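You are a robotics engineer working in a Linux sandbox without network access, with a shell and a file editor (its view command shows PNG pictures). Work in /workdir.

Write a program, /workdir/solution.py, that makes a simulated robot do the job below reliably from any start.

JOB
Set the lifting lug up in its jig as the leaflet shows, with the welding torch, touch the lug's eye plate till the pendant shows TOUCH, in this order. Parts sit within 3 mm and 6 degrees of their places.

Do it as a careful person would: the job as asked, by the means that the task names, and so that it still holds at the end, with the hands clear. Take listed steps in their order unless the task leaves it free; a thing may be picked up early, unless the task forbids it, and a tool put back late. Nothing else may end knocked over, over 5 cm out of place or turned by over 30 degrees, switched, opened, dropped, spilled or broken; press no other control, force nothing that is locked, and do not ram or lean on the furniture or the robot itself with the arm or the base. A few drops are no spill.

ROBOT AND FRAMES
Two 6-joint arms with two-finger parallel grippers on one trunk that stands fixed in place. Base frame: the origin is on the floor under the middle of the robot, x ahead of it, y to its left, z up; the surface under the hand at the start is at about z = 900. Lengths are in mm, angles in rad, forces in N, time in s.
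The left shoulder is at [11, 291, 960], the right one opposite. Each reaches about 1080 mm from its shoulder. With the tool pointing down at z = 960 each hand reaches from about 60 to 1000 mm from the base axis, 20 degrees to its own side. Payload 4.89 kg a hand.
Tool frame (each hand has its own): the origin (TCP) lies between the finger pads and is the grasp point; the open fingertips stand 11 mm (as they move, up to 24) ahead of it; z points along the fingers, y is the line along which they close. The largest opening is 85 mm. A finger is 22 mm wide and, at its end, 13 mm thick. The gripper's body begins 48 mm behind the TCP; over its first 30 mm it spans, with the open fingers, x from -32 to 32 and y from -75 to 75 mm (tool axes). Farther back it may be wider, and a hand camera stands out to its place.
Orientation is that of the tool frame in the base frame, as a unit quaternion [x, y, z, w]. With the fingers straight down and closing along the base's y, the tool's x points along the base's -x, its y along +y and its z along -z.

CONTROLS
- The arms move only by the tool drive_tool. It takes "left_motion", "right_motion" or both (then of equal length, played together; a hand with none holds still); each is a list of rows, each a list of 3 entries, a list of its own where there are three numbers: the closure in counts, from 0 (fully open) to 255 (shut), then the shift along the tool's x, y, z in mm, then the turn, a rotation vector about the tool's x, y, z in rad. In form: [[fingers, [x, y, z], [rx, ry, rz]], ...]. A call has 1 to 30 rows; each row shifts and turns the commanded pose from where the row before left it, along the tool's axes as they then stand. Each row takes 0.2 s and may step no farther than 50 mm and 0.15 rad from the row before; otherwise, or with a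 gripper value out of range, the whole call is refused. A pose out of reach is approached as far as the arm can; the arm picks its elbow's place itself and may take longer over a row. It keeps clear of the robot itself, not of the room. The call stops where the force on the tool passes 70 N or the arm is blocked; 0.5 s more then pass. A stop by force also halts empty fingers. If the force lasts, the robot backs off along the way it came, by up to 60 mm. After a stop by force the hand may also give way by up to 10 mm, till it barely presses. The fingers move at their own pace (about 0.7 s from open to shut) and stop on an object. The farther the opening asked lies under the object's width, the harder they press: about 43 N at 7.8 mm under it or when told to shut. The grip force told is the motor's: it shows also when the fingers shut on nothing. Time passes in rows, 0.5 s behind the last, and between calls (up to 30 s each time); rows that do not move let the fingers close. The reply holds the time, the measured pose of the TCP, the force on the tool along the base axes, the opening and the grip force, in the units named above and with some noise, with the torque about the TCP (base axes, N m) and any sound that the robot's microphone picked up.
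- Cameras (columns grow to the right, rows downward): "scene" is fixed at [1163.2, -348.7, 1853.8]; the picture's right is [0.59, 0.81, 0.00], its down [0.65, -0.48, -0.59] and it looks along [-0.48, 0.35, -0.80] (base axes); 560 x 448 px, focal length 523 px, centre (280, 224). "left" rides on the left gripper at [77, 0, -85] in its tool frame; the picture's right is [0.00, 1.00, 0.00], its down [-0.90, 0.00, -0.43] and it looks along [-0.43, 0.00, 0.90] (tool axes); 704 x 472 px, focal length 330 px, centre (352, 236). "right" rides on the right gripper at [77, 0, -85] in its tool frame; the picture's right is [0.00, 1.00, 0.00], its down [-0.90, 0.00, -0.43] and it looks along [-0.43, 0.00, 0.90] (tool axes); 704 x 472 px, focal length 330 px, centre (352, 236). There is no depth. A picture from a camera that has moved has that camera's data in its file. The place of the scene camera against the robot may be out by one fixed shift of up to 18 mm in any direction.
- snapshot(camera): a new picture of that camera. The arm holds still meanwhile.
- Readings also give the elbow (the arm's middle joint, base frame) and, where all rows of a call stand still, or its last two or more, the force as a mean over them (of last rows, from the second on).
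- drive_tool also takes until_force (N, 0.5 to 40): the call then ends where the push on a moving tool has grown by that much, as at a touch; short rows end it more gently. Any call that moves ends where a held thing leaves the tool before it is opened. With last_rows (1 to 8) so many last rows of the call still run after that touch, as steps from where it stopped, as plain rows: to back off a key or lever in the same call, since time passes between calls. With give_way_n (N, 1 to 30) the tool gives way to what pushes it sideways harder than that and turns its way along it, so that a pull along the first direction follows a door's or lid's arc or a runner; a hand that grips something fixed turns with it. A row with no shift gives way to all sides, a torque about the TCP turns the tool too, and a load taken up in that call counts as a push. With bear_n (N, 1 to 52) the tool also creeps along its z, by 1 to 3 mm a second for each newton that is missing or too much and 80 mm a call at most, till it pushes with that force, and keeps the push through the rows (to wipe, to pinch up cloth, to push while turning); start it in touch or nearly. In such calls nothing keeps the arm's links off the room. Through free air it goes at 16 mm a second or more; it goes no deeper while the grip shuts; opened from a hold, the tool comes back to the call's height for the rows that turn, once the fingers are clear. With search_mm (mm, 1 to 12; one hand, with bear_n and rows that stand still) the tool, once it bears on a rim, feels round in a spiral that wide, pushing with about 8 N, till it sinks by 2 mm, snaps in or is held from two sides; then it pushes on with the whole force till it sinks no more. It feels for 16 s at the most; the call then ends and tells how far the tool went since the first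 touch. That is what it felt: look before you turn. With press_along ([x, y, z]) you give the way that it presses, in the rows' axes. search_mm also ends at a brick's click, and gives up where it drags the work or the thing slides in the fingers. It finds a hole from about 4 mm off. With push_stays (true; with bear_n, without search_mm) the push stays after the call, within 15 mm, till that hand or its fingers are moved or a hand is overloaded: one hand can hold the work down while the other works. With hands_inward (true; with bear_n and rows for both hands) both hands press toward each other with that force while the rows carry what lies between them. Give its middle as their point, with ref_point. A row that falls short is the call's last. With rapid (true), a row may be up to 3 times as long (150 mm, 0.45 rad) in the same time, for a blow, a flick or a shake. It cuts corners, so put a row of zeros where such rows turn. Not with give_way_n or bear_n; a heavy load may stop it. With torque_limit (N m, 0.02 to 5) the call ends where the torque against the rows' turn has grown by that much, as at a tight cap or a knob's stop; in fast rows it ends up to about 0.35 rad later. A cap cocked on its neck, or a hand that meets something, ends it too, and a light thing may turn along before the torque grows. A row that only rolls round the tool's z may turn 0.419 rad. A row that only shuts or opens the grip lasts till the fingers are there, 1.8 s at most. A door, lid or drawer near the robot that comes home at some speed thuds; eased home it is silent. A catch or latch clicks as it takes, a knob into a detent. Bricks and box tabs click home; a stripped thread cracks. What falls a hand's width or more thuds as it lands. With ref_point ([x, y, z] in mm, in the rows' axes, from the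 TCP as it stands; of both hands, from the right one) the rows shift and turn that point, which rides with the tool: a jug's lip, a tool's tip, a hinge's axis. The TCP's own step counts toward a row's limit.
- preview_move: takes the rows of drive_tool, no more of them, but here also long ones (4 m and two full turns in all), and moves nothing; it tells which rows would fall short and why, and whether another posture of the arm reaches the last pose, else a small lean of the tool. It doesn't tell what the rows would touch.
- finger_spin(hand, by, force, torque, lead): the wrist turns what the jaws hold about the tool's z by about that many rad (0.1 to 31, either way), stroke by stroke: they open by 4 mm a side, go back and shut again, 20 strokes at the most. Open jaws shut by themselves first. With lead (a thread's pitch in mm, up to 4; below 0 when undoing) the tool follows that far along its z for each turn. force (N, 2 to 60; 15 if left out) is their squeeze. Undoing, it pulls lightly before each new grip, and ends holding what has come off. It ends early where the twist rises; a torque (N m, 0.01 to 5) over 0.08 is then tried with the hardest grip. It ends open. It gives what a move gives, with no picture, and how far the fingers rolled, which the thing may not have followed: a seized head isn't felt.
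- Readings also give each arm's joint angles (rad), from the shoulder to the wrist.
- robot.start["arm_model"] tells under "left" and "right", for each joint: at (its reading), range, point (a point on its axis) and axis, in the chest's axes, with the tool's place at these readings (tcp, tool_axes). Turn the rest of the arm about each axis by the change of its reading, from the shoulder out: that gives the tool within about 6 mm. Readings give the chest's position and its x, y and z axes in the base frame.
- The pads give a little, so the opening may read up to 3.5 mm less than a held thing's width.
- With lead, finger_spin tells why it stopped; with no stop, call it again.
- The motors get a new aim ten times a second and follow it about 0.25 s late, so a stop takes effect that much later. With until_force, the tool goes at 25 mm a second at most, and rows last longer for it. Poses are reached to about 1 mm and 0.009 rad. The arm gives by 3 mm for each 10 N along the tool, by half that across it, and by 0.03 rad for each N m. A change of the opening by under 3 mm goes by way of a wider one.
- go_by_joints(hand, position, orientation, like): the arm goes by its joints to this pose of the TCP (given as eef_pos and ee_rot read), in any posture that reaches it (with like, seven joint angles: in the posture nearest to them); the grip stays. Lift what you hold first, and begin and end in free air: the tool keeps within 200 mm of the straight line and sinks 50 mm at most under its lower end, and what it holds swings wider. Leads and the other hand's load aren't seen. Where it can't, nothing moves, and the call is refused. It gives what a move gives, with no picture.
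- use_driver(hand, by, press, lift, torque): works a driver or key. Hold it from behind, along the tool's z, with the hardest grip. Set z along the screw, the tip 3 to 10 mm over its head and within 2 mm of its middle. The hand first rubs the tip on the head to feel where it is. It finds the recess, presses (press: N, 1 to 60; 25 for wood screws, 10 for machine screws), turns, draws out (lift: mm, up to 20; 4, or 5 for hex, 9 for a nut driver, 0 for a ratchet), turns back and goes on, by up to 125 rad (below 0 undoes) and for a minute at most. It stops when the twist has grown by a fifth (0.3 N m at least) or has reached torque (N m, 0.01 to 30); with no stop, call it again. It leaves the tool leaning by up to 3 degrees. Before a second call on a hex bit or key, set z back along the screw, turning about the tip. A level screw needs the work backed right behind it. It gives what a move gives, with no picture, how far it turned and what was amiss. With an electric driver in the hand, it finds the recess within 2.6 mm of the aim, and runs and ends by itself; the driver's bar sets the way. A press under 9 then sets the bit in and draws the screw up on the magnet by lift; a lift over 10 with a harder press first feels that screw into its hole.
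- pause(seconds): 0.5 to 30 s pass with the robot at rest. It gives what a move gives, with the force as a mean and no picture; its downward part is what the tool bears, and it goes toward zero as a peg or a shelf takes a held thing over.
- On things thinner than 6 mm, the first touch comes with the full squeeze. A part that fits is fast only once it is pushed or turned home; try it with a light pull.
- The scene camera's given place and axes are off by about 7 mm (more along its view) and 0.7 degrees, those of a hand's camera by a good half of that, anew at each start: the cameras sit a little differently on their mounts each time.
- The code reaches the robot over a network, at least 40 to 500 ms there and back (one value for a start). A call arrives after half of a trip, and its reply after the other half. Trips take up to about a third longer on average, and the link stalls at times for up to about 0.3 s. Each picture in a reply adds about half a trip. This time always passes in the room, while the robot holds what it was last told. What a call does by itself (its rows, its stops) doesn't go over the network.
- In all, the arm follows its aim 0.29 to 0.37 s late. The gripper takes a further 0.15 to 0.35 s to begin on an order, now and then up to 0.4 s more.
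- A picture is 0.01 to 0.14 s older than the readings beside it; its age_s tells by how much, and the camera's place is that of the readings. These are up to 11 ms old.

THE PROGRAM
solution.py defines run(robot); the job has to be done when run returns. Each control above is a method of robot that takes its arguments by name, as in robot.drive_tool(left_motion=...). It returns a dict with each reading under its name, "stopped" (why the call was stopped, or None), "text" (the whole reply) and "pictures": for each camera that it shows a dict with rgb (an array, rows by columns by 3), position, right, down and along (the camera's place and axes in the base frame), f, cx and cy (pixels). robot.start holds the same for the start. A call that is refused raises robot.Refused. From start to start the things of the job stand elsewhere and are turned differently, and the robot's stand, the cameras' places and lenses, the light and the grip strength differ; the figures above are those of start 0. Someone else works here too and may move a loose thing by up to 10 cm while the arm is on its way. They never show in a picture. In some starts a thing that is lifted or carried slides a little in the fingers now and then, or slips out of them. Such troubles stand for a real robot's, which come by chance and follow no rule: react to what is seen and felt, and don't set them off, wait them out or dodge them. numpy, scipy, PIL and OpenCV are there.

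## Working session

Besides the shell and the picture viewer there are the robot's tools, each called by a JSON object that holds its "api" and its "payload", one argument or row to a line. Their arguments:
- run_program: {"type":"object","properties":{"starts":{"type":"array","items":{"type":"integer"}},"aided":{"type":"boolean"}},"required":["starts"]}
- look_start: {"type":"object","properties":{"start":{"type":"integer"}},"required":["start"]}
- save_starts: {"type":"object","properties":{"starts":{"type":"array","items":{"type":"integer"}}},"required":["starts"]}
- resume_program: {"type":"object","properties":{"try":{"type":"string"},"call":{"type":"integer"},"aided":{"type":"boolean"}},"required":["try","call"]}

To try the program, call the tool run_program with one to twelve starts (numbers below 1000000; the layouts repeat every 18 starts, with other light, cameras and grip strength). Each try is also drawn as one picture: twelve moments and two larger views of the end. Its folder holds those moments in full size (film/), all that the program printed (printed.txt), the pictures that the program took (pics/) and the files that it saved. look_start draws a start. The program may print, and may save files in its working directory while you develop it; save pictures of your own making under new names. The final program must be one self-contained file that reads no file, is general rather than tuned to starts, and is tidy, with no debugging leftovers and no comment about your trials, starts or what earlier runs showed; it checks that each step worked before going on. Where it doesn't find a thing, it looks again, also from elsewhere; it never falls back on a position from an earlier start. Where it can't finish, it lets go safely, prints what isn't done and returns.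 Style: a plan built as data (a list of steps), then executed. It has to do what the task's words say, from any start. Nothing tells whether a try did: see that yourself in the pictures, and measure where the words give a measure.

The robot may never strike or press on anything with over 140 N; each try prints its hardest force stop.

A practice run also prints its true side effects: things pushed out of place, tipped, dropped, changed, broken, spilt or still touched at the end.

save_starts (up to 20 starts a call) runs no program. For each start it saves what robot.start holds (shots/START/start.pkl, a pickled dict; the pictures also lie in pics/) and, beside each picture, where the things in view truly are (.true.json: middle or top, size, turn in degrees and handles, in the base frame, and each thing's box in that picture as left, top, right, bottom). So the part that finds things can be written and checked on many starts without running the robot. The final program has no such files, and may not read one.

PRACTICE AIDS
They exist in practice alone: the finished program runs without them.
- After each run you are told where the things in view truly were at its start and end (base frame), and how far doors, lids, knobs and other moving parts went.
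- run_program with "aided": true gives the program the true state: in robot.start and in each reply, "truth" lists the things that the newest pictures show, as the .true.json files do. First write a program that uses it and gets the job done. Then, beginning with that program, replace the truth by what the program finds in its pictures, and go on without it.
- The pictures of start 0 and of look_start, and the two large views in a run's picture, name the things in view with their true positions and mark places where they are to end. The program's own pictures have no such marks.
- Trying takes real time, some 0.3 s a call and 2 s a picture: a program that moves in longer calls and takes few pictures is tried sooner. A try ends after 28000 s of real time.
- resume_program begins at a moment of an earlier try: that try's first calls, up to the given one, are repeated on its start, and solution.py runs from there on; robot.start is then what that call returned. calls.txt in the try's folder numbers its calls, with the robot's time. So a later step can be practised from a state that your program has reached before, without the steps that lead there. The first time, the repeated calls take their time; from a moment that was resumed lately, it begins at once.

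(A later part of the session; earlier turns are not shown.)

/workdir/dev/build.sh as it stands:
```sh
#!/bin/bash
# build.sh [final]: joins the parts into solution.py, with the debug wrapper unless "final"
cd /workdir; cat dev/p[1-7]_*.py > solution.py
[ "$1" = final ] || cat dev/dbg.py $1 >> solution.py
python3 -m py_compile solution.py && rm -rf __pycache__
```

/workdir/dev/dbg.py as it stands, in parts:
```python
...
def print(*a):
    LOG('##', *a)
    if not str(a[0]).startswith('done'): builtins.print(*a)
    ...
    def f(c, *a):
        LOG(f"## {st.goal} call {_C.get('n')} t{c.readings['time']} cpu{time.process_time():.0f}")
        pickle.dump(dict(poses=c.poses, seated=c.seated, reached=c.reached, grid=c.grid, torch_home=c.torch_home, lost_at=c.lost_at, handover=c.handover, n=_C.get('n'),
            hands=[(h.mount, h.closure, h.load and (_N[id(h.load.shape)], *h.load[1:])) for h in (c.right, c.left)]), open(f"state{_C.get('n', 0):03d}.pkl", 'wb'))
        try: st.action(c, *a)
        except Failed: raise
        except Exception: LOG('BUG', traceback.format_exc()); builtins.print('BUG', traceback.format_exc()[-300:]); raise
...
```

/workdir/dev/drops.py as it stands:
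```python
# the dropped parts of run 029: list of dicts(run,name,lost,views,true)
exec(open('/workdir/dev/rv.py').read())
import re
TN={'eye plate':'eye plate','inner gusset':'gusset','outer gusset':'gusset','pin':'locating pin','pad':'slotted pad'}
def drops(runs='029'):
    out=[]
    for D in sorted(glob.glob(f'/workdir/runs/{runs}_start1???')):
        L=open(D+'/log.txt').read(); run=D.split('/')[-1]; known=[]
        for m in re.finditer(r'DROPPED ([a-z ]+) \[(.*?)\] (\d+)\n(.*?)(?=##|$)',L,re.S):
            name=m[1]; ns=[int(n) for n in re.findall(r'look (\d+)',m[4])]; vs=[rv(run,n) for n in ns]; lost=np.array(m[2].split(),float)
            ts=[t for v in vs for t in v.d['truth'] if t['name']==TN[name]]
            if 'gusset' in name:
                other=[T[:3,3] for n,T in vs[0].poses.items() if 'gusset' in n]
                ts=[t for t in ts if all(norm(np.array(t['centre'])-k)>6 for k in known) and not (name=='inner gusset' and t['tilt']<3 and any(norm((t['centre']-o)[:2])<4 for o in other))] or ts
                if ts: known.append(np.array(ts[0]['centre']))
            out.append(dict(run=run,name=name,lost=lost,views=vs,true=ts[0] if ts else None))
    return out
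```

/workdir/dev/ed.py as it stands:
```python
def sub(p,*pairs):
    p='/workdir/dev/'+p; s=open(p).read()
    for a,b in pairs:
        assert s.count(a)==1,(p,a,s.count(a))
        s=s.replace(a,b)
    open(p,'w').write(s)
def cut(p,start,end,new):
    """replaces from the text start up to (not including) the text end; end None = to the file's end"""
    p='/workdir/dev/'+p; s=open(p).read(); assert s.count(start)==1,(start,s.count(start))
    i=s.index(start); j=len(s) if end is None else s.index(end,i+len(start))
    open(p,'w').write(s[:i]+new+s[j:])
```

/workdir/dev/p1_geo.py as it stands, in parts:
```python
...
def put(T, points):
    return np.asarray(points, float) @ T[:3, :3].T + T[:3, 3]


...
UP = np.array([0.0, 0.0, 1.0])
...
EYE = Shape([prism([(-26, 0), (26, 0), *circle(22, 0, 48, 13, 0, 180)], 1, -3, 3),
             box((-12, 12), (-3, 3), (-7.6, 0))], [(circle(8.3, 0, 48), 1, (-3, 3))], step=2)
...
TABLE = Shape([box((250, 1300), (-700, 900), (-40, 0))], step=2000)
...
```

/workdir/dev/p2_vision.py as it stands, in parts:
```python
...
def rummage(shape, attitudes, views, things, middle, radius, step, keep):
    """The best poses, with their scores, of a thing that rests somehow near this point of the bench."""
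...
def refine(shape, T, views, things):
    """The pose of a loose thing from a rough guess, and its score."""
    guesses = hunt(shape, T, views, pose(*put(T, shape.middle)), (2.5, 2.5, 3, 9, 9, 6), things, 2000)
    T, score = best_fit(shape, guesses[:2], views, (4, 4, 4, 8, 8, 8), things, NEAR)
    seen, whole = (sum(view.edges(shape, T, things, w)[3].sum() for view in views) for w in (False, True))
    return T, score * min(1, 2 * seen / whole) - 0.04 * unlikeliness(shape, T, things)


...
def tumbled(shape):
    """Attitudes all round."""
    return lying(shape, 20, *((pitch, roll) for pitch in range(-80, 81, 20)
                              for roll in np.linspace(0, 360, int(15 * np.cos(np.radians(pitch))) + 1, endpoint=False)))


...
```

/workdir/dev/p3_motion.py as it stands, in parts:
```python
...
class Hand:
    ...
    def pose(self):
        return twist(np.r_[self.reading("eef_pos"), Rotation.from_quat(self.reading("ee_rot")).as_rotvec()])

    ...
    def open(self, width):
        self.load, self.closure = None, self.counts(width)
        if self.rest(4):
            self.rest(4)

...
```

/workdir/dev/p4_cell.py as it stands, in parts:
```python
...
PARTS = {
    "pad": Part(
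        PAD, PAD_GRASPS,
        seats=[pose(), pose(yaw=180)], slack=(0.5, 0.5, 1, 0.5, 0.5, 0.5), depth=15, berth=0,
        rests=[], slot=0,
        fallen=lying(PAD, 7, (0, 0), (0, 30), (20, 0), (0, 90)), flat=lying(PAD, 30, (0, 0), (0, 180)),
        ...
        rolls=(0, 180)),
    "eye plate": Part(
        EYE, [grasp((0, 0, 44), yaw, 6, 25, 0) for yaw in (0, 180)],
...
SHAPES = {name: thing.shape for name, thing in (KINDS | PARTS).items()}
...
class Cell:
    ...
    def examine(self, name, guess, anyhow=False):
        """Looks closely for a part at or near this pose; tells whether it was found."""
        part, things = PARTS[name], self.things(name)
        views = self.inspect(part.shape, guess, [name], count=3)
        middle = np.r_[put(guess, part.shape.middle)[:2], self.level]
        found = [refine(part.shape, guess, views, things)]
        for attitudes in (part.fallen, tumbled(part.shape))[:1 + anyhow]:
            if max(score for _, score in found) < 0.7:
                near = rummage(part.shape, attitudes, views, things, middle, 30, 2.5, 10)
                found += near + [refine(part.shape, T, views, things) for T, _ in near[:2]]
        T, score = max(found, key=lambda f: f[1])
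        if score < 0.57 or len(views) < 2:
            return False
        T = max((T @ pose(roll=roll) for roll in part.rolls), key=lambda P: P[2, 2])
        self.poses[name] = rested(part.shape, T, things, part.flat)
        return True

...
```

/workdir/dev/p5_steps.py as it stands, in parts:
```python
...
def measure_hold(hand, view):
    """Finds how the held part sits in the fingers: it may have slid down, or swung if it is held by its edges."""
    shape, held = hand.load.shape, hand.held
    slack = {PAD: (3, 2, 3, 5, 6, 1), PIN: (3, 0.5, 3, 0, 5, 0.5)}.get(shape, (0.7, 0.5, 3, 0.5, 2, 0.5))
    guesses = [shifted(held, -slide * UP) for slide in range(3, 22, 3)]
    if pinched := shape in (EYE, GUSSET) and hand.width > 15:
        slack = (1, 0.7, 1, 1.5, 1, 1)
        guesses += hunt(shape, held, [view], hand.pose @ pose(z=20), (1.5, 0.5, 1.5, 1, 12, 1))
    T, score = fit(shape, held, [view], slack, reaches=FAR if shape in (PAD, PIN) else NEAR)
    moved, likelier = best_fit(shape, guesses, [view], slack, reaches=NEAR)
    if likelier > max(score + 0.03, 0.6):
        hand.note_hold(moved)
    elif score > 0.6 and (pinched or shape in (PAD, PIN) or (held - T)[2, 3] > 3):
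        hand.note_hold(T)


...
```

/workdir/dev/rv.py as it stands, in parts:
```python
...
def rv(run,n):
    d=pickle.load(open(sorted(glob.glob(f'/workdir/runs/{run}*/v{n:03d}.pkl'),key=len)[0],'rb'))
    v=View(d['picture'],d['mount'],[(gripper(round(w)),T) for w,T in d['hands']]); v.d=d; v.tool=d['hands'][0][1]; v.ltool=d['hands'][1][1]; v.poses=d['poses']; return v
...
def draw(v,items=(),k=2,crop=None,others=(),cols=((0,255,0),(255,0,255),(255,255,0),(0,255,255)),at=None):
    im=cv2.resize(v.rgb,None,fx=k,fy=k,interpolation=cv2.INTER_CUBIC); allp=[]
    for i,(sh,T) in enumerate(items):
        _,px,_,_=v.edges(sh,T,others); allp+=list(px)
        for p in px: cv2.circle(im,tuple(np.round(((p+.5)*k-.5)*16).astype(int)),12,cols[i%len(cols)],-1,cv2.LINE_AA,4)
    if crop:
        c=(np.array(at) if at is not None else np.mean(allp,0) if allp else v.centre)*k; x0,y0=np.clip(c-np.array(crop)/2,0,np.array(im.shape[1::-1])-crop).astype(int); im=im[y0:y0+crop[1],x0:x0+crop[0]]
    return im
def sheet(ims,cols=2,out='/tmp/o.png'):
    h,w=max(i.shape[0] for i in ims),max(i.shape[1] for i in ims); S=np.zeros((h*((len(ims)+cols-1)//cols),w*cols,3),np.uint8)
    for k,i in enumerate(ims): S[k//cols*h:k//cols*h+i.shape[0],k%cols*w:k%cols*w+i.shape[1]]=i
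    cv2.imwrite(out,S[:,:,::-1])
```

```bash
cd /workdir; sed -n '150,399p' dev/p2_vision.py
```

```text
    """How far along each normal the likeliest edge lies (pixels), and how clear it is (0 to 1)."""
    t = np.arange(-reach - 1, reach + 1.1, 0.5)
    line = pixels[:, None] + t[:, None] * normals[:, None]
    aside = normals[:, None, ::-1] * [-0.7, 0.7]
    profile = (sample(view.soft, line + aside) + sample(view.soft, line - aside)) / 2
    slope = norm(profile[:, 2:] - profile[:, :-2], axis=2) / norm(profile.mean(1), axis=1)[:, None]
    before, here, after, t = slope[:, :-2], slope[:, 1:-1], slope[:, 2:], t[2:-2]
    clear = here ** 2 / (here ** 2 + 0.025 ** 2) * ((here >= before) & (here > after))
    best = np.arange(len(pixels)), (clear * here ** 0.3 * np.exp(-0.5 * (t / reach) ** 2)).argmax(1)
    fine = (after - before)[best] / np.maximum((2 * here - before - after)[best], 1e-6) / 4
    return t[best[1]] + fine.clip(-0.3, 0.3), clear[best]


def fit(shape, T, views, slack, others=(), reaches=MIDDLING):
    """Moves the shape onto the pictures' edges; slack is how far it may be off along and about
    its axes. Gives the pose and the share of its edges that were found."""
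    start, score = T, 0.0
    slack = np.r_[slack[:3], np.radians(slack[3:])] + 1e-5
    nudges = np.diag([0.1] * 3 + [1e-3] * 3)
    for reach in reaches:
        rows = []
        for view in views:
            points, pixels, normals, length = view.edges(shape, T, others)
            if len(points):
                moved = [((view.project(put(T @ twist(n), points)) - pixels) * normals).sum(1) / n.sum()
                         for n in nudges]
                rows.append(np.column_stack([*moved, *nearest_edges(view, pixels, normals, reach), length]))
        if not rows:
            return T, 0.0
        rows = np.vstack(rows)
        J, (off, clear, length) = rows[:, :6], rows[:, 6:].T
        step, gone = np.zeros(6), untwist(inv(start) @ T)
        for scale in np.linspace(reach, reach / 3, 5):
            w = clear * length / 8 / (1 + ((off - J @ step) / scale) ** 2) ** 2
            step = np.linalg.solve((J.T * w) @ J + np.diag(slack ** -2), J.T @ (w * off) - gone / slack ** 2)
        T = T @ twist(step)
        score = (clear * np.exp(-0.5 * (off - J @ step) ** 2)) @ length / (length.sum() + 20)
    return T, score


def best_fit(shape, guesses, views, slack, others=(), reaches=MIDDLING):
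    return max((fit(shape, T, views, slack, others, reaches) for T in guesses), key=lambda f: f[1], default=(None, 0))


def search(shape, view, places, attitudes, step, keep=5):
    """The poses, of all these places and attitudes, that lie best on the picture's edges."""
    blur, found = 0.4 * step * view.scale(places.mean(0)), []
    cells = np.unique((places[:, :2] - places[:, :2].min(0)) // 180, axis=0, return_inverse=True)[1].ravel()
    for cell, attitude in itertools.product(range(cells.max() + 1), attitudes):
        group = places[cells == cell]
        scores = view.match(shape, attitude, group, blur)
        found.append((scores.max(), shifted(attitude, group[scores.argmax()])))
    best = []
    for _, T in sorted(found, key=lambda f: -f[0]):
        if len(best) < keep and all(np.hypot(*apart(T, other)) > 15 for other in best):
            best.append(T)
    return best


def hunt(shape, T, views, about, spread, others=(), tries=8000):
    """The poses that lie best on the pictures' edges, of ever more narrowly sampled shifts and turns of T.
    These are along and about the axes of the pose about."""
    rng, best = np.random.default_rng(0), np.zeros((1, 6))
    spread = np.r_[spread[:3], np.radians(spread[3:])]
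    patterns = [view.pattern(shape, T, others) for view in views]
    for narrow, blur in ((1, 2.0), (0.4, 1.2), (0.2, 0.8), (0.1, 0.5)):
        moves = np.resize(best, (tries, 6)) + rng.normal(size=(tries, 6)) * spread * narrow
        turned, scores = Rotation.from_rotvec(-moves[:, 3:]).as_matrix(), 0
        for view, (points, weights) in zip(views, patterns):
            scale = view.scale(np.median(put(T, points), axis=0))
            pixels = view.project(put(about, put(inv(about) @ T, points) @ turned + moves[:, None, :3]))
            scores += sample(view.grain(blur * scale), pixels).reshape(tries, -1) @ weights * np.sqrt(scale)
        best = moves[np.argsort(-scores)[:int(80 * narrow)]]
    return [about @ twist(v) @ inv(about) @ T for v in best[::3]]


def unlikeliness(shape, T, things):
    """How far a pose is from resting on these things, by sinking in or by hovering."""
    return max(0, abs(clearance([(shape, T)], things, 10)) - 2)


def rested(shape, T, things, flat):
    """A measured pose, made to lie flat if it nearly does, and set on what is under it."""
    middle, up = put(T, shape.middle), max((T[:3, :3] @ A[2, :3] for A in flat), key=lambda up: up[2])
    if up[2] > np.cos(np.radians(6)):
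        T = pose(*middle) @ twist(np.r_[0, 0, 0, np.cross(up, UP)]) @ pose(*-middle) @ T
    rise = min(np.arange(-2, 2.1, 0.25), key=lambda z: abs(clearance([(shape, shifted(T, z * UP))], things)) + abs(z) / 3)
    return shifted(T, rise * UP)


def rummage(shape, attitudes, views, things, middle, radius, step, keep):
    """The best poses, with their scores, of a thing that rests somehow near this point of the bench."""
    n, rises, found, tried = int(radius / step), np.arange(-14, 19, step), [], []
    middle = middle + 14 * UP
    grid = step * np.dstack([*np.mgrid[-n:n + 1, -n:n + 1][::-1], np.zeros((2 * n + 1, 2 * n + 1))])
    for view in views:
        view.overlook(things)
    # A raised place looks like the place behind it on the level that is searched.
    eyes = [view.camera()[:3, 3] - middle for view in views]
    behind = [np.float32(np.vstack([eye + (grid - eye) * eye[2] / (eye[2] - rise) for rise in rises])[..., :2]) / step + n
              for eye in eyes]
    for attitude in attitudes:
        flat = [view.match(shape, attitude, middle + grid.reshape(-1, 3), 0.4 * step * view.scale(middle), 48)
                for view in views]
        scores = sum(cv2.remap(f.reshape(grid.shape[:2]), b, None, cv2.INTER_LINEAR) for f, b in zip(flat, behind))
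        scores = scores.reshape(-1, *grid.shape[:2])
        peaks = np.argwhere(scores == maximum_filter(scores, (3, 9, 9)))
        found += [(scores[k, i, j], shifted(attitude, middle + grid[i, j] + rises[k] * UP))
                  for k, i, j in peaks[np.argsort(-scores[tuple(peaks.T)])[:12]]]
    for _, T in sorted(found, key=lambda f: -f[0]):
        close = [P for P in tried if norm(put(T, shape.middle) - put(P, shape.middle)) < shape.radius]
        if (len(tried) < keep and len(close) < max(2, 250 / radius) and all(np.hypot(*apart(T, P)) > 20 for P in close)
                and unlikeliness(shape, T, things) < shape.radius / 7):
            tried.append(T)
    return sorted((refine(shape, T, views, things) for T in tried), key=lambda f: -f[1])


def refine(shape, T, views, things):
    """The pose of a loose thing from a rough guess, and its score."""
    guesses = hunt(shape, T, views, pose(*put(T, shape.middle)), (2.5, 2.5, 3, 9, 9, 6), things, 2000)
    T, score = best_fit(shape, guesses[:2], views, (4, 4, 4, 8, 8, 8), things, NEAR)
    seen, whole = (sum(view.edges(shape, T, things, w)[3].sum() for view in views) for w in (False, True))
    return T, score * min(1, 2 * seen / whole) - 0.04 * unlikeliness(shape, T, things)


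def novelties(marked, middle):
    """The places round this point of the bench that the marks in these pictures point to, the likeliest first."""
    offsets = np.moveaxis(np.mgrid[-400:401:5, -400:401:5, 4:65:10], 0, -1)
    places, votes = middle + offsets, np.zeros(offsets.shape[:-1])
    for view, marks in marked:
        pixels = view.project(places)
        votes += sample(cv2.GaussianBlur(marks, (0, 0), 7 * view.scale(middle)), pixels) * view.inside(pixels)
    votes *= (1 - norm(offsets * [1, 1, 3], axis=-1) / 800) * (places[..., 0] > 300)
    peaks = (votes == maximum_filter(votes, (15, 15, 13))) & (votes > 0.1)
    return places[peaks][np.argsort(-votes[peaks])]


def bench_holes(view):
    """The pixels of the middles of the round holes in the bench."""
    grey = view.soft.mean(2)
    corner = view.on_level(view.centre, BENCH) - [330, 330, 0]
    ground = corner + 1.5 * np.dstack([*np.mgrid[:440, :440], np.zeros((440, 440))])
    flat = np.log(sample(grey, view.project(ground)))
    spokes, t = prism(circle(1.0, n=24), 2, 0.0), np.linspace(-3, 3, 25)
    solve = np.linalg.pinv(np.c_[spokes[:, :2], np.ones(24)])
    r, holes = 1.5 * np.hypot(*np.mgrid[-9:10, -9:10]), []
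    for radius in (4.1, 8.5):
        disc, ring = (np.float32(m / m.sum()) for m in (r < radius - 0.5, abs(r - radius - 3.5) < 1.5))
        rim = cv2.filter2D(flat, -1, ring)
        spread = np.sqrt(abs(cv2.filter2D(flat * flat, -1, ring) - rim * rim))
        dark = rim - cv2.filter2D(flat, -1, disc) - 3 * spread
        middles = ground[(dark == cv2.dilate(dark, np.ones((11, 11)))) & (dark > 0.12)]
        if not len(middles):
            continue
        for _ in range(3):
            pixels = view.project(middles[:, None, None] + spokes[:, None] * (radius + t)[:, None])
            rise = np.gradient(sample(grey, pixels), axis=2)
            w = (rise - 0.6 * rise.max(2, keepdims=True)).clip(0) + 1e-9
            edge = (w * t).sum(2) / w.sum(2)
            change = edge @ solve.T
            middles[:, :2] += change[:, :2]
        ragged = (edge - change[:, :2] @ spokes[:, :2].T).std(1)
        good = (ragged < 0.3) & (abs(change[:, 2]) < 1.2) & view.inside(pixels).all((1, 2))
        holes += list(view.project(middles[good]))
    return np.reshape(holes, (-1, 2))


def calibrate(sightings, grid=None):
    """Corrects a camera's mount so that the holes in its pictures fall on one square grid.
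    Gives the grid's pose, which is also fitted unless it is given."""
    sightings = [(view, holes) for view, holes in sightings if len(holes) > 3]
    if not sightings:
        raise Failed("the holes of the bench were not seen")
    mount, known = sightings[0][0].mount, grid is not None
    if not known:
        view, holes = max(sightings, key=lambda s: len(s[1]))
        points = view.on_level(holes, BENCH)
        phase = lambda yaw: np.exp(2j * np.pi * put(pose(yaw=-yaw), points)[:, :2] / HOLE_PITCH).mean(0)
        yaw = max(np.arange(-45, 45, 0.5), key=lambda a: abs(phase(a)).sum())
        grid = pose(yaw=yaw) @ pose(*np.angle(phase(yaw)) * HOLE_PITCH / 2 / np.pi, BENCH)
        grid = grid @ pose(*np.round(put(inv(grid), points.mean(0)) / HOLE_PITCH) * HOLE_PITCH)
    prior = np.array([8, 8, 8, 0.02, 0.02, 0.02] + ([1e-3] * 3 + [1e-6] if known else [30, 30, 1, 0.1]))
    x = np.r_[mount, 0, 0, 0, 0]
    moved = lambda v: grid @ twist(np.r_[v[6:9], 0, 0, v[9]])

    def misses(v):
        mount[:] = v[:6]
        return np.concatenate([(view.project(put(moved(v), n)) - holes).ravel()
                               for (view, holes), n in zip(sightings, nodes)] + [0.2 * v / prior])

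    for scale in (3.0, 1.0, 0.4):
        nodes = [np.round(put(inv(moved(x)), view.on_level(holes, BENCH)) / HOLE_PITCH) * HOLE_PITCH
                 for view, holes in sightings]
        x = least_squares(misses, x, loss="cauchy", f_scale=scale, x_scale=prior).x
    if np.median(abs(misses(x))) > 0.8:
        mount[:] = 0
        raise Failed("the camera could not be calibrated on the bench")
    return moved(x)


def turns(step, span=360, **lean):
    return [pose(yaw=yaw, **lean) for yaw in np.arange(0, span, step)]


def lying(shape, step, *ways):
    """The attitudes of a shape that rests on the origin at each of these pitches and rolls, turned all round."""
    attitudes = [A for pitch, roll in ways for A in turns(step, pitch=pitch, roll=roll)]
    return [shifted(A, -np.r_[put(A, shape.middle)[:2], put(A, shape.skin)[:, 2].min()]) for A in attitudes]


def tumbled(shape):
    """Attitudes all round."""
    return lying(shape, 20, *((pitch, roll) for pitch in range(-80, 81, 20)
                              for roll in np.linspace(0, 360, int(15 * np.cos(np.radians(pitch))) + 1, endpoint=False)))


Colour = namedtuple("Colour", "hue vivid bright")
YELLOW, WOOD, GREEN = Colour((42, 66), 0.45, 60), Colour((22, 55), 0.1, 110), Colour((60, 100), 0.5, 50)
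COPPER, BLUISH, PALE = Colour((15, 40), 0.4, 60), Colour((200, 235), 0.18, 70), Colour((0, 360), 0.0, 130)

# How to find a thing: a point of it with its colour and height over the bench, the attitudes and the
# spacing of the places that are tried, how far these may be off, and the score that is asked.
Kind = namedtuple("Kind", "shape point colour height attitudes step slack good")
FLAT, ASKEW = (6, 6, 0.3, 0.05, 0.05, 6), (15, 15, 15, 10, 6, 6)
TIPPED = turns(8, 180) + turns(8, roll=27) + turns(8, pitch=18)
KINDS = {
    "jig": Kind(JIG, (0, 46, 92), YELLOW, 92, turns(5), 5, FLAT, 0.62),
    "board": Kind(BOARD, (0, 45, 8), WOOD, 8, turns(4), 6, FLAT, 0.5),
    "pendant": Kind(PENDANT, (-4, 6, 67), GREEN, 67, turns(5), 5, FLAT, 0.55),
    "torch": Kind(TORCH, (-208, 54, 0), COPPER, 17, turns(3), 4, (6, 6, 1, 3, 1, 6), 0.55),
    "leaflet": Kind(LEAFLET, (170, 40, 3), PALE, 3, turns(5), 12, (12, 12, 0.3, 0.05, 0.05, 4), 0.45),
    "steel angle": Kind(ANGLE, (0, -40, 9), BLUISH, 9, turns(5), 8, FLAT, 0.55),
    "pad": Kind(PAD, (22, 0, 4), BLUISH, 20, TIPPED, 4, (6, 6, 8, 15, 15, 6), 0.6),
}


def find(kind, views, level, others=(), near=None):
    """The best poses of a thing in these pictures, with their scores. It is searched for in the first."""
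    view = views[0]
    mask = cv2.dilate(view.coloured(kind.colour), np.ones((7, 7)))
    places = view.on_level(np.argwhere(mask)[:, ::-1], level + kind.height)
    middle, radius = near or (view.camera()[:3, 3], 550)
    places = places[norm((places - middle)[:, :2], axis=1) < radius]
    if not len(places):
        return []
    places[:, :2] = np.round(places[:, :2] / kind.step) * kind.step
    attitudes = [A @ pose(*np.negative(kind.point)) for A in kind.attitudes]
    guesses = search(kind.shape, view, np.unique(places.round(3), axis=0), attitudes, kind.step)
    reaches = (kind.step + 2, 5, *NEAR)
    return sorted((fit(kind.shape, T, views, kind.slack, others, reaches) for T in guesses), key=lambda f: -f[1])
```

```bash
cd /workdir; cat > /tmp/a.py <<'EOF'
exec(open('/workdir/dev/rv.py').read())
vs=[rv('036_start403',n) for n in (17,18,28,29,30,186)]
sheet([draw(v,(),1) for v in vs],3)
EOF
OMP_NUM_THREADS=1 python3 /tmp/a.py
```

```text
(no output)
```

View /tmp/o.png

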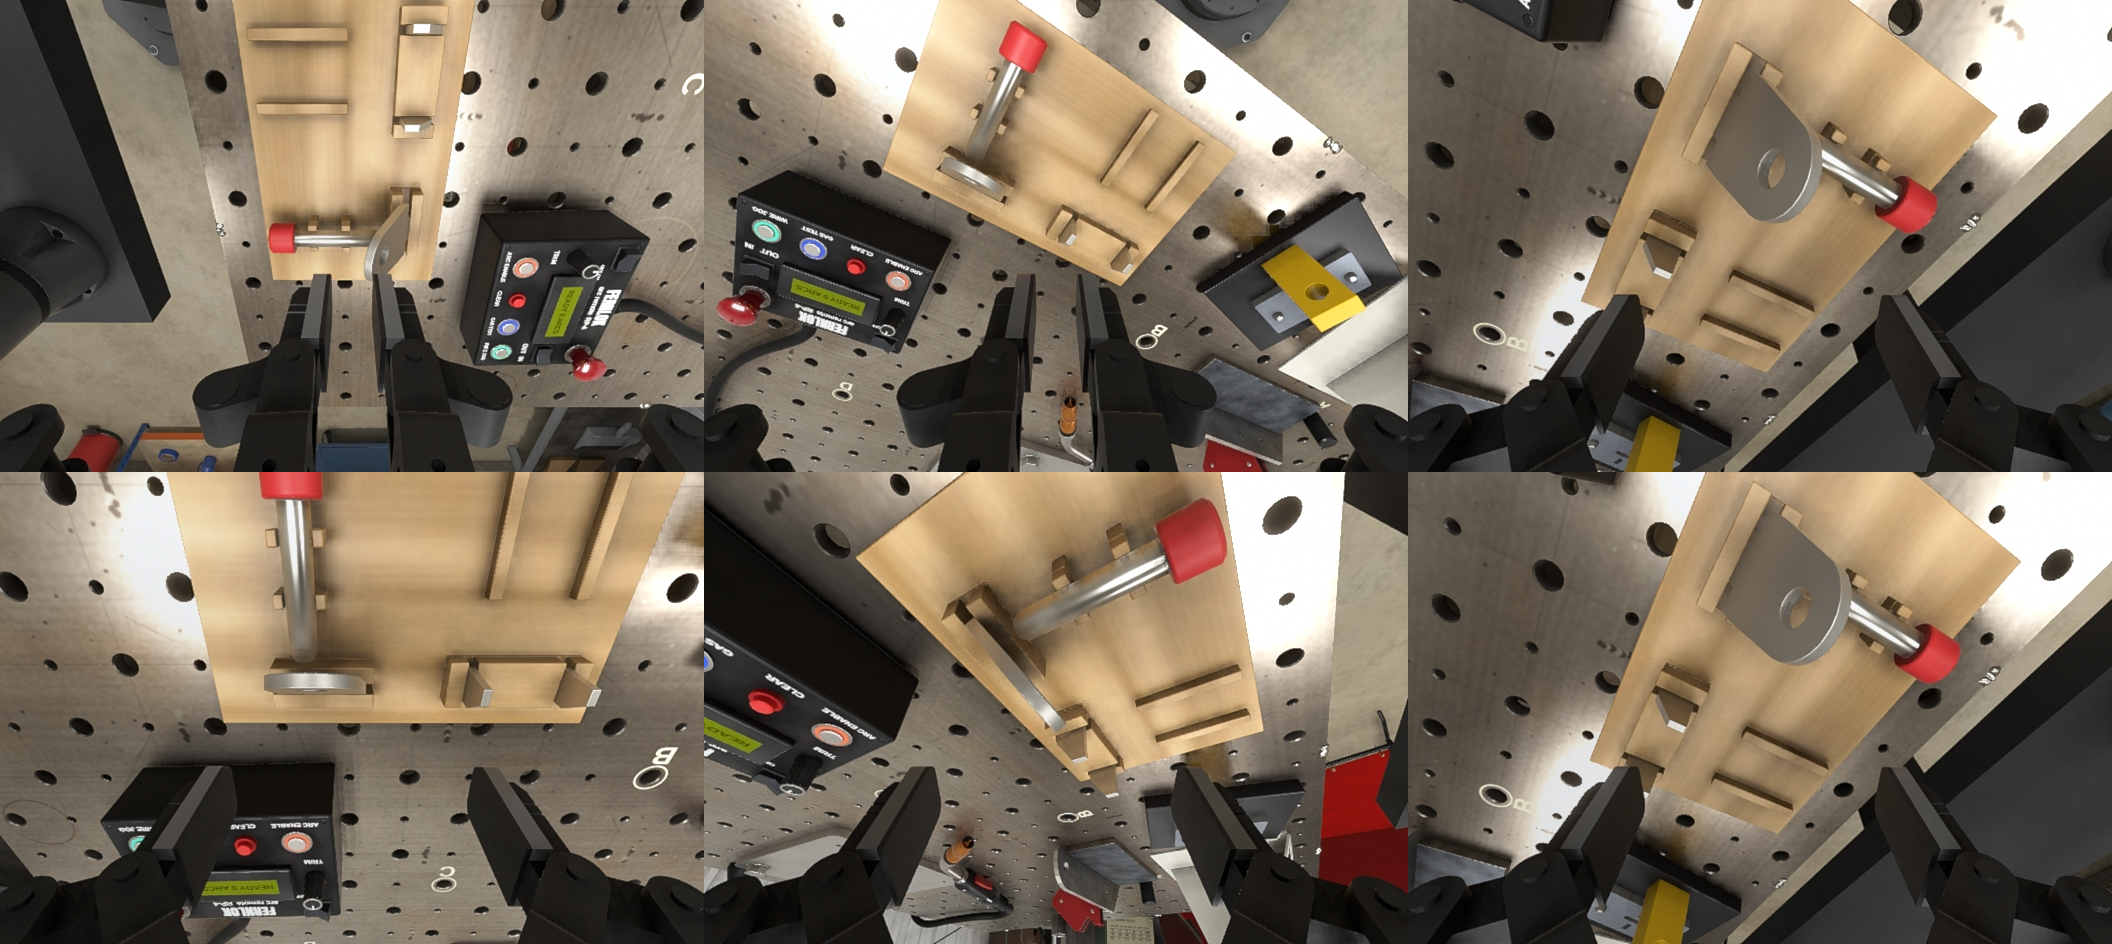

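```bash
cd /workdir; cat dev/lost4.py | head -40; cat > /tmp/a.py <<'EOF'
exec(open('/workdir/dev/rv.py').read())
vs=[rv('036_start403',n) for n in (28,29,30)]
d=vs[0].d; things=[(SHAPES[n],T) for n,T in d['poses'].items() if n!='eye plate']+[(TABLE,pose(z=d['level']))]
mid=np.array([503.6,-285.8,d['level']])
Tt=pose(531.2,-305.5,930.7,89.5,0,-30.5)
for r in (-30.5,30.5):
    T=pose(531.2,-305.5,930.7,89.5,0,r); print(put(T,EYE.middle), refine(EYE,T,vs,things)[1], put(T,EYE.skin)[:,2].min()-d['level'])
for up in (0,15):
  for att in (PARTS['eye plate'].fallen,tumbled(EYE)):
    t=time.time(); near=rummage(EYE,att,vs,things,mid+up*UP,30,2.5,10)
    print(up,len(att),[(round(s,2),put(T,EYE.middle).round()) for T,s in near[:3]],round(time.time()-t))
    for T,s in near[:3]:
        o=[]
        for k in range(4):
            T,s=refine(EYE,T,vs,things); o.append(round(s,2))
        print('   ',o,put(T,EYE.middle))
EOF
OMP_NUM_THREADS=1 python3 /tmp/a.py
```

```text
exec(open('/workdir/dev/drops.py').read())
ATT={'gusset':lying(GUSSET,15,(0,90),(0,-90),*((p,0) for p in (0,-90,54,-54,126,180,90))),
     'eye':lying(EYE,8,(0,90),(0,70),(0,110),(0,0),(95,0),(29,0)),
     'pin':lying(PIN,6,(4.4,0)),
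     'pad':lying(PAD,7,(0,0),(0,30),(20,0),(0,90))}
D=drops(); extra={}
ids=[int(a) for a in sys.argv[1:]]; out={}
for i in ids:
    d=D[i]; vs=d['views']; shape=SHAPES[d['name']]; key=d['name'].split()[-1] if 'eye' not in d['name'] else 'eye'
    things=[(SHAPES[n],T) for n,T in vs[0].poses.items() if n!=d['name']]+extra.setdefault(d['run'],[])+[(TABLE,pose(z=900))]; t=time.time()
    c=rummage(shape,ATT[key],vs,things,np.r_[d['lost'][:2],900],150,3.5,20); t1=time.time()-t
    res=[(sc,norm(put(R,shape.middle)-d['true']['centre']),R) for R,sc in c]
    near=[r for r in res if r[1]<25]; loc=''
    if near:
        c=rummage(shape,ATT[key],vs,things,np.r_[put(near[0][2],shape.middle)[:2],900],25,2.5,10)
        R,sc=c[0]; e=norm(put(R,shape.middle)-d['true']['centre']); loc=f"local {sc:.2f}/{e:.0f} t{np.degrees(np.arccos(R[2,2])):.0f} vs {d['true']['tilt']}"
        if e<4: extra[d['run']].append((shape,R)); out[i]=R
    print(i,key,f'{t1:.0f}+{time.time()-t-t1:.0f}s','OK ' if res[0][1]<25 else 'BAD',' '.join(f"{r[0]:.2f}/{r[1]:.0f}" for r in res[:5]),loc,flush=True)
    for v in vs: v.grains={}
pickle.dump(out,open(f'/tmp/lost{ids[0]}.pkl','wb'))
[ 515.37 -305.36  957.58] 0.6360716345331142 23.205481220179536
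[ 547.03 -305.64  957.58] 0.17669760589639683 23.205481220179536
0 270 [(np.float64(0.23), array([ 468., -310.,  944.])), (np.float64(0.16), array([ 481., -316.,  959.])), (np.float64(0.12), array([ 468., -313.,  948.]))] 9
    [np.float64(0.14), np.float64(-0.16), np.float64(-0.31), np.float64(-0.67)] [ 454.63 -312.04  897.6 ]
    [np.float64(0.13), np.float64(0.19), np.float64(-0.04), np.float64(-0.35)] [ 456.8  -311.48  913.98]
    [np.float64(0.17), np.float64(0.02), np.float64(-0.1), np.float64(-0.32)] [ 457.52 -312.01  918.43]
0 1656 [(np.float64(0.31), array([ 513., -304.,  948.])), (np.float64(0.24), array([ 526., -297.,  940.])), (np.float64(0.18), array([ 472., -314.,  928.]))] 19
    [np.float64(0.64), np.float64(0.63), np.float64(0.64), np.float64(0.64)] [ 515.53 -305.45  956.16]
    [np.float64(0.2), np.float64(0.3), np.float64(0.42), np.float64(0.36)] [ 518.02 -305.64  950.17]
    [np.float64(-0.14), np.float64(-0.35), np.float64(-0.16), np.float64(-0.44)] [ 458.53 -314.09  903.09]
15 270 [(np.float64(0.21), array([ 472., -318.,  974.])), (np.float64(0.17), array([ 473., -316.,  938.])), (np.float64(0.11), array([ 470., -311.,  956.]))] 9
    [np.float64(0.14), np.float64(0.08), np.float64(0.16), np.float64(0.08)] [ 472.57 -317.34  954.1 ]
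    [np.float64(0.13), np.float64(0.03), np.float64(-0.37), np.float64(-0.22)] [ 463.11 -319.87  910.94]
    [np.float64(0.13), np.float64(0.08), np.float64(-0.2), np.float64(-0.33)] [ 453.3  -314.03  913.5 ]
15 1656 [(np.float64(0.63), array([ 515., -305.,  956.])), (np.float64(0.62), array([ 515., -305.,  956.])), (np.float64(0.6), array([ 515., -305.,  956.]))] 21
    [np.float64(0.61), np.float64(0.6), np.float64(0.62), np.float64(0.63)] [ 515.58 -305.46  956.15]
    [np.float64(0.64), np.float64(0.61), np.float64(0.6), np.float64(0.64)] [ 515.55 -305.46  956.16]
    [np.float64(0.64), np.float64(0.64), np.float64(0.64), np.float64(0.64)] [ 515.59 -305.47  956.16]
```

```bash
cd /workdir; cat > /tmp/e.py <<'EOF'
exec(open('/workdir/dev/ed.py').read())
sub('dev/p4_cell.py',("""        for attitudes in (part.fallen, tumbled(part.shape))[:1 + anyhow]:
            if max(score for _, score in found) < 0.7:
                near = rummage(part.shape, attitudes, views, things, middle, 30, 2.5, 10)
                found += near + [refine(part.shape, T, views, things) for T, _ in near[:2]]
        T, score = max(found, key=lambda f: f[1])
""","""        best = lambda: max(found, key=lambda f: f[1])
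        searches = [(part.fallen, 0, 0.7), (tumbled(part.shape), 0, 0.7), (tumbled(part.shape), 16, 0.6)]
        for attitudes, raised, good in searches if anyhow else searches[:1]:
            if best()[1] < good:
                near = rummage(part.shape, attitudes, views, things, middle + raised * UP, 30, 2.5, 10)
                found += near + [refine(part.shape, T, views, things) for T, _ in near[:2]]
                found.append(refine(part.shape, best()[0], views, things))
        T, score = best()
"""))
EOF
python3 /tmp/e.py; sed -n '/STAGED/,$p' runs/036_start3004/log.txt | grep -v "look \|refine\|rummage\|fit JIG\|fit BOARD" | sed -n '14,75p' | cut -c1-175
```

```text
  choose_grasp: NONE
  choose_pinch: inner gusset slot True w23/35 slant 50 [  -0.   -22.6   20.9 -104.1  104.1   37.9] cost 1.51
  fit GUSSET v[41] 0.62 d[ 0.  -1.  -0.1  0.  -0.   0.1] -> [414.9 -54.9 918.6] y178.0 t90.0
  settle: [-0.5  0.3 -0.9 -0.2 -0.3  0.1]
 c156 t456.7 r [414.5 -77.8 943.1] y88.3 t50.1 F[-1.5  0.7 -0.5] w35.1 {'until_force': 5}  
  shut: w23.0 F[0.9 0.  1.2]
  fit GUSSET v[42] 0.64 d[-0.5  0.   0.2 -0.3 -0.3  0. ] -> [ 482.  -212.6  969.8] y-0.6 t0.7
  best GUSSET v[42] 0.70 d[-0.3 -2.6  3.3 -3.9 -0.3  1.7] -> [ 482.1 -215.1  969.9] y1.1 t4.3
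  stand_in_slot: False [ 482.1 -215.1  969.9] y1.1 t4.3 (14s)
  choose_pinch: inner gusset slot True w23/35 slant 50 [  -0.   -22.6   20.9 -104.1  104.1   37.9] cost 1.51
  choose_spot: [ 634.8 -179.4  904.3] y0.0 t83.8
 c168 t492.0 r [ 634.2 -163.3  928.3] y-91.9 t40.1 F[-0.7  0.  -0.3] w23.0 {'until_force': 3}  
  examine: True [ 634.4 -180.7  902.5] y-1.4 t90.0 (24s)
  choose_grasp: NONE
  choose_pinch: inner gusset slot True w23/35 slant 50 [  -0.   -22.6   20.9 -104.1  104.1   37.9] cost 1.51 (9s)
  fit GUSSET v[46] 0.47 d[-0.4  0.3  0.  -0.   0.  -0.2] -> [ 634.  -180.6  902.2] y-1.4 t90.0
 c184 t539.4 r [ 634.9 -158.   926.9] y-91.4 t50.1 F[0.8 0.  0.3] w35.8 {'until_force': 5}  
  shut: w22.7 F[ 1.   0.3 -0.1]
  fit GUSSET v[47] 0.68 d[-0.1 -0.1  0.5 -0.  -0.2  0.1] -> [ 484.4 -213.6  967.9] y0.2 t0.4
  best GUSSET v[47] 0.71 d[-0.5 -2.3  3.9 -3.8 -0.3  1.1] -> [ 484.1 -215.8  968.4] y1.2 t4.1
  stand_in_slot: False [ 484.1 -215.8  968.4] y1.2 t4.1
  choose_pinch: inner gusset slot True w23/35 slant 50 [  -0.   -22.6   20.9 -104.1  104.1   37.9] cost 1.51
  choose_spot: [ 634.8 -179.4  904.3] y0.0 t84.1
 c193 t566.8 r [ 634.4 -162.9  929.3] y-91.4 t39.9 F[0.2 0.  1.1] w22.7 {'until_force': 3} stopped in row 19 (right hand): the force on the tool changed by as much as was aske
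  examine: True [ 634.7 -180.3  902.5] y-0.2 t90.0 (23s)
  choose_grasp: NONE
  choose_pinch: inner gusset slot True w23/35 slant 50 [  -0.   -22.6   20.9 -104.1  104.1   37.9] cost 1.51
  fit GUSSET v[51] 0.55 d[ 0.   0.2  0.  -0.  -0.  -0.1] -> [ 634.7 -180.3  902.3] y-0.2 t90.0
 c208 t612.5 r [ 636.7 -156.8  927.2] y-90.0 t49.8 F[0.6 0.1 0.6] w35.3 {'until_force': 5}  
  shut: w22.6 F[-0.2 -0.2  0.2]
  fit GUSSET v[52] 0.64 d[ 0.2  0.   0.6 -0.1 -0.1  0.1] -> [ 481.3 -211.5  967.4] y-0.3 t0.2
  best GUSSET v[52] 0.68 d[ 0.5 -1.3  4.  -2.4 -1.   1.1] -> [ 481.6 -212.9  967.7] y0.7 t2.3
  stand_in_slot: False [ 481.6 -212.9  967.7] y0.7 t2.3 (9s)
  choose_pinch: inner gusset slot True w23/35 slant 50 [  -0.   -22.6   20.9 -104.1  104.1   37.9] cost 1.51
  choose_spot: [ 634.8 -178.5  904.5] y-0.0 t82.1
 c216 t639.2 r [ 634.7 -162.8  930.2] y-92.2 t40.5 F[ 0.1 -0.1 -0.5] w22.6 {'until_force': 3}  
  examine: True [ 634.6 -179.4  902.6] y-2.1 t90.0 (24s)
  choose_grasp: NONE
  choose_pinch: inner gusset slot True w23/35 slant 50 [  -0.   -22.6   20.9 -104.1  104.1   37.9] cost 1.51
  fit GUSSET v[56] 0.48 d[-0.2  0.4  0.  -0.   0.  -0.2] -> [ 634.4 -179.3  902.3] y-2.1 t90.0
 c232 t685.9 r [ 636.9 -156.   926.7] y-92.2 t50.1 F[ 0.7  0.5 -0.1] w35.4 {'until_force': 5}  
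  shut: w22.7 F[-0.4  0.1  0.2]
  fit GUSSET v[57] 0.68 d[ 0.2 -0.   0.7 -0.1  0.   0. ] -> [ 482.5 -212.9  967.8] y-0.1 t0.3
  best GUSSET v[57] 0.71 d[ 0.3 -1.8  4.1 -2.9 -0.4  2.2] -> [ 482.6 -214.7  968.2] y2.0 t3.1
  stand_in_slot: False [ 482.6 -214.7  968.2] y2.0 t3.1 (8s)
  choose_pinch: inner gusset slot True w23/35 slant 50 [  -0.   -22.6   20.9 -104.1  104.1   37.9] cost 1.51
  choose_spot: [ 634.7 -179.   904.4] y0.0 t83.0
 c240 t707.4 r [ 589.  -183.3  982.3] y-91.3 t15.7 F[-1.2 -0.4 -0.1] w0.0 {} stopped in row 11 (right hand): the held thing left the tool; the commanded pose is now the measur
## trouble (stand a gusset between the eye plate and the post): the thing slipped out of the fingers
## inner gusset call 241 t709.9 cpu119
  best GUSSET v[58, 59] 0.33 d[-0.3  0.1 -0.  -0.2  0.   0.1] -> [ 482.6 -212.7  917.5] y-0.1 t0.2
  changed_places: 7 [[674.8077312388264, -213.2976850361161, 903.9732246179587], [484.80773123882636, -198.2976850361161, 923.9732246179587], [389.80773123882636, -133.2976850
  examine: True [ 681.8 -211.4  902.5] y-59.8 t90.0 (32s)
  choose_grasp: NONE
  choose_pinch: inner gusset slot True NONE
  choose_pinch: inner gusset slot False w23/35 slant 0 [  0.   23.3   9.5  69.3 -69.3  69.3] cost 1.01
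  fit GUSSET v[72] 0.69 d[-0.3 -0.3  0.   0.  -0.  -0.1] -> [ 681.7 -211.1  902.2] y-59.8 t90.0
 c284 t827.0 r [ 673.1 -216.2  928. ] y-149.5 t0.2 F[-0.6  0.9  0.1] w34.7 {'until_force': 5}  
  shut: w22.7 F[ 0.2 -0.7 -0.2]
  stand_in_slot: False [ 681.1 -209.9  963.4] y-59.6 t89.5
  choose_pinch: inner gusset slot True w23/35 slant 50 [  0.   22.6  20.9 104.1 104.1 -37.9] cost 1.51
  choose_spot: [ 644.5 -165.1  903.5] y-60.0 t90.0Traceback (most recent call last):
  File "/tmp/e.py", line 2, in <module>
    sub('dev/p4_cell.py',("""        for attitudes in (part.fallen, tumbled(part.shape))[:1 + anyhow]:
    ~~~^^^^^^^^^^^^^^^^^^^^^^^^^^^^^^^^^^^^^^^^^^^^^^^^^^^^^^^^^^^^^^^^^^^^^^^^^^^^^^^^^^^^^^^^^^^^^^^
                if max(score for _, score in found) < 0.7:
                ^^^^^^^^^^^^^^^^^^^^^^^^^^^^^^^^^^^^^^^^^^
    ...<10 lines>...
            T, score = best()
            ^^^^^^^^^^^^^^^^^
    """))
    ^^^^^
  File "<string>", line 2, in sub
FileNotFoundError: [Errno 2] No such file or directory: '/workdir/dev/dev/p4_cell.py'
```

```bash
cd /workdir; sed -i "s#'dev/p4_cell.py'#'p4_cell.py'#" /tmp/e.py; cat >> /tmp/e.py <<'EOF'
sub('p5_steps.py',("""    if likelier > max(score + 0.03, 0.6):
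""","""    risen = max(0, (put(moved, shape.middle) - put(held, shape.middle))[2])
    if likelier > max(score + 0.03 + 0.02 * risen, 0.6):
"""))
EOF
python3 /tmp/e.py; dev/build.sh; grep -c "risen\|raised \* UP" solution.py; for s in 400 401 402 403; do grep "pin gap\|shows_touch" runs/036_start$s/log.txt | tail -3 | cut -c1-140; done
```

```text
3
  check_lug: ['pad', 'eye plate', 'inner gusset', 'outer gusset', 'pin'] pin gap 0.3 (12s)
  shows_touch: True tip in eye [ 0.3  0.1 20.5] (10s)
  check_lug: ['pad', 'eye plate', 'inner gusset', 'outer gusset', 'pin'] pin gap 0.2 (14s)
  check_lug: ['pad', 'eye plate', 'inner gusset', 'outer gusset', 'pin'] pin gap 0.2 (15s)
  shows_touch: True tip in eye [-0.2  1.  19.2] (10s)
  check_lug: ['pad', 'eye plate', 'inner gusset', 'outer gusset', 'pin'] pin gap 0.3 (15s)
  check_lug: ['pad', 'eye plate', 'inner gusset', 'outer gusset', 'pin'] pin gap 0.3 (28s)
  shows_touch: True tip in eye [-12.9   0.3  13.2]
  check_lug: ['pad', 'eye plate', 'inner gusset', 'outer gusset', 'pin'] pin gap 0.3 (13s)
  check_lug: ['pad', 'eye plate', 'inner gusset', 'outer gusset', 'pin'] pin gap 2.0 (44s)
  shows_touch: True tip in eye [-15.2  -1.   14.3] (11s)
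  check_lug: ['pad', 'eye plate', 'inner gusset', 'outer gusset', 'pin'] pin gap 2.1 (15s)
```

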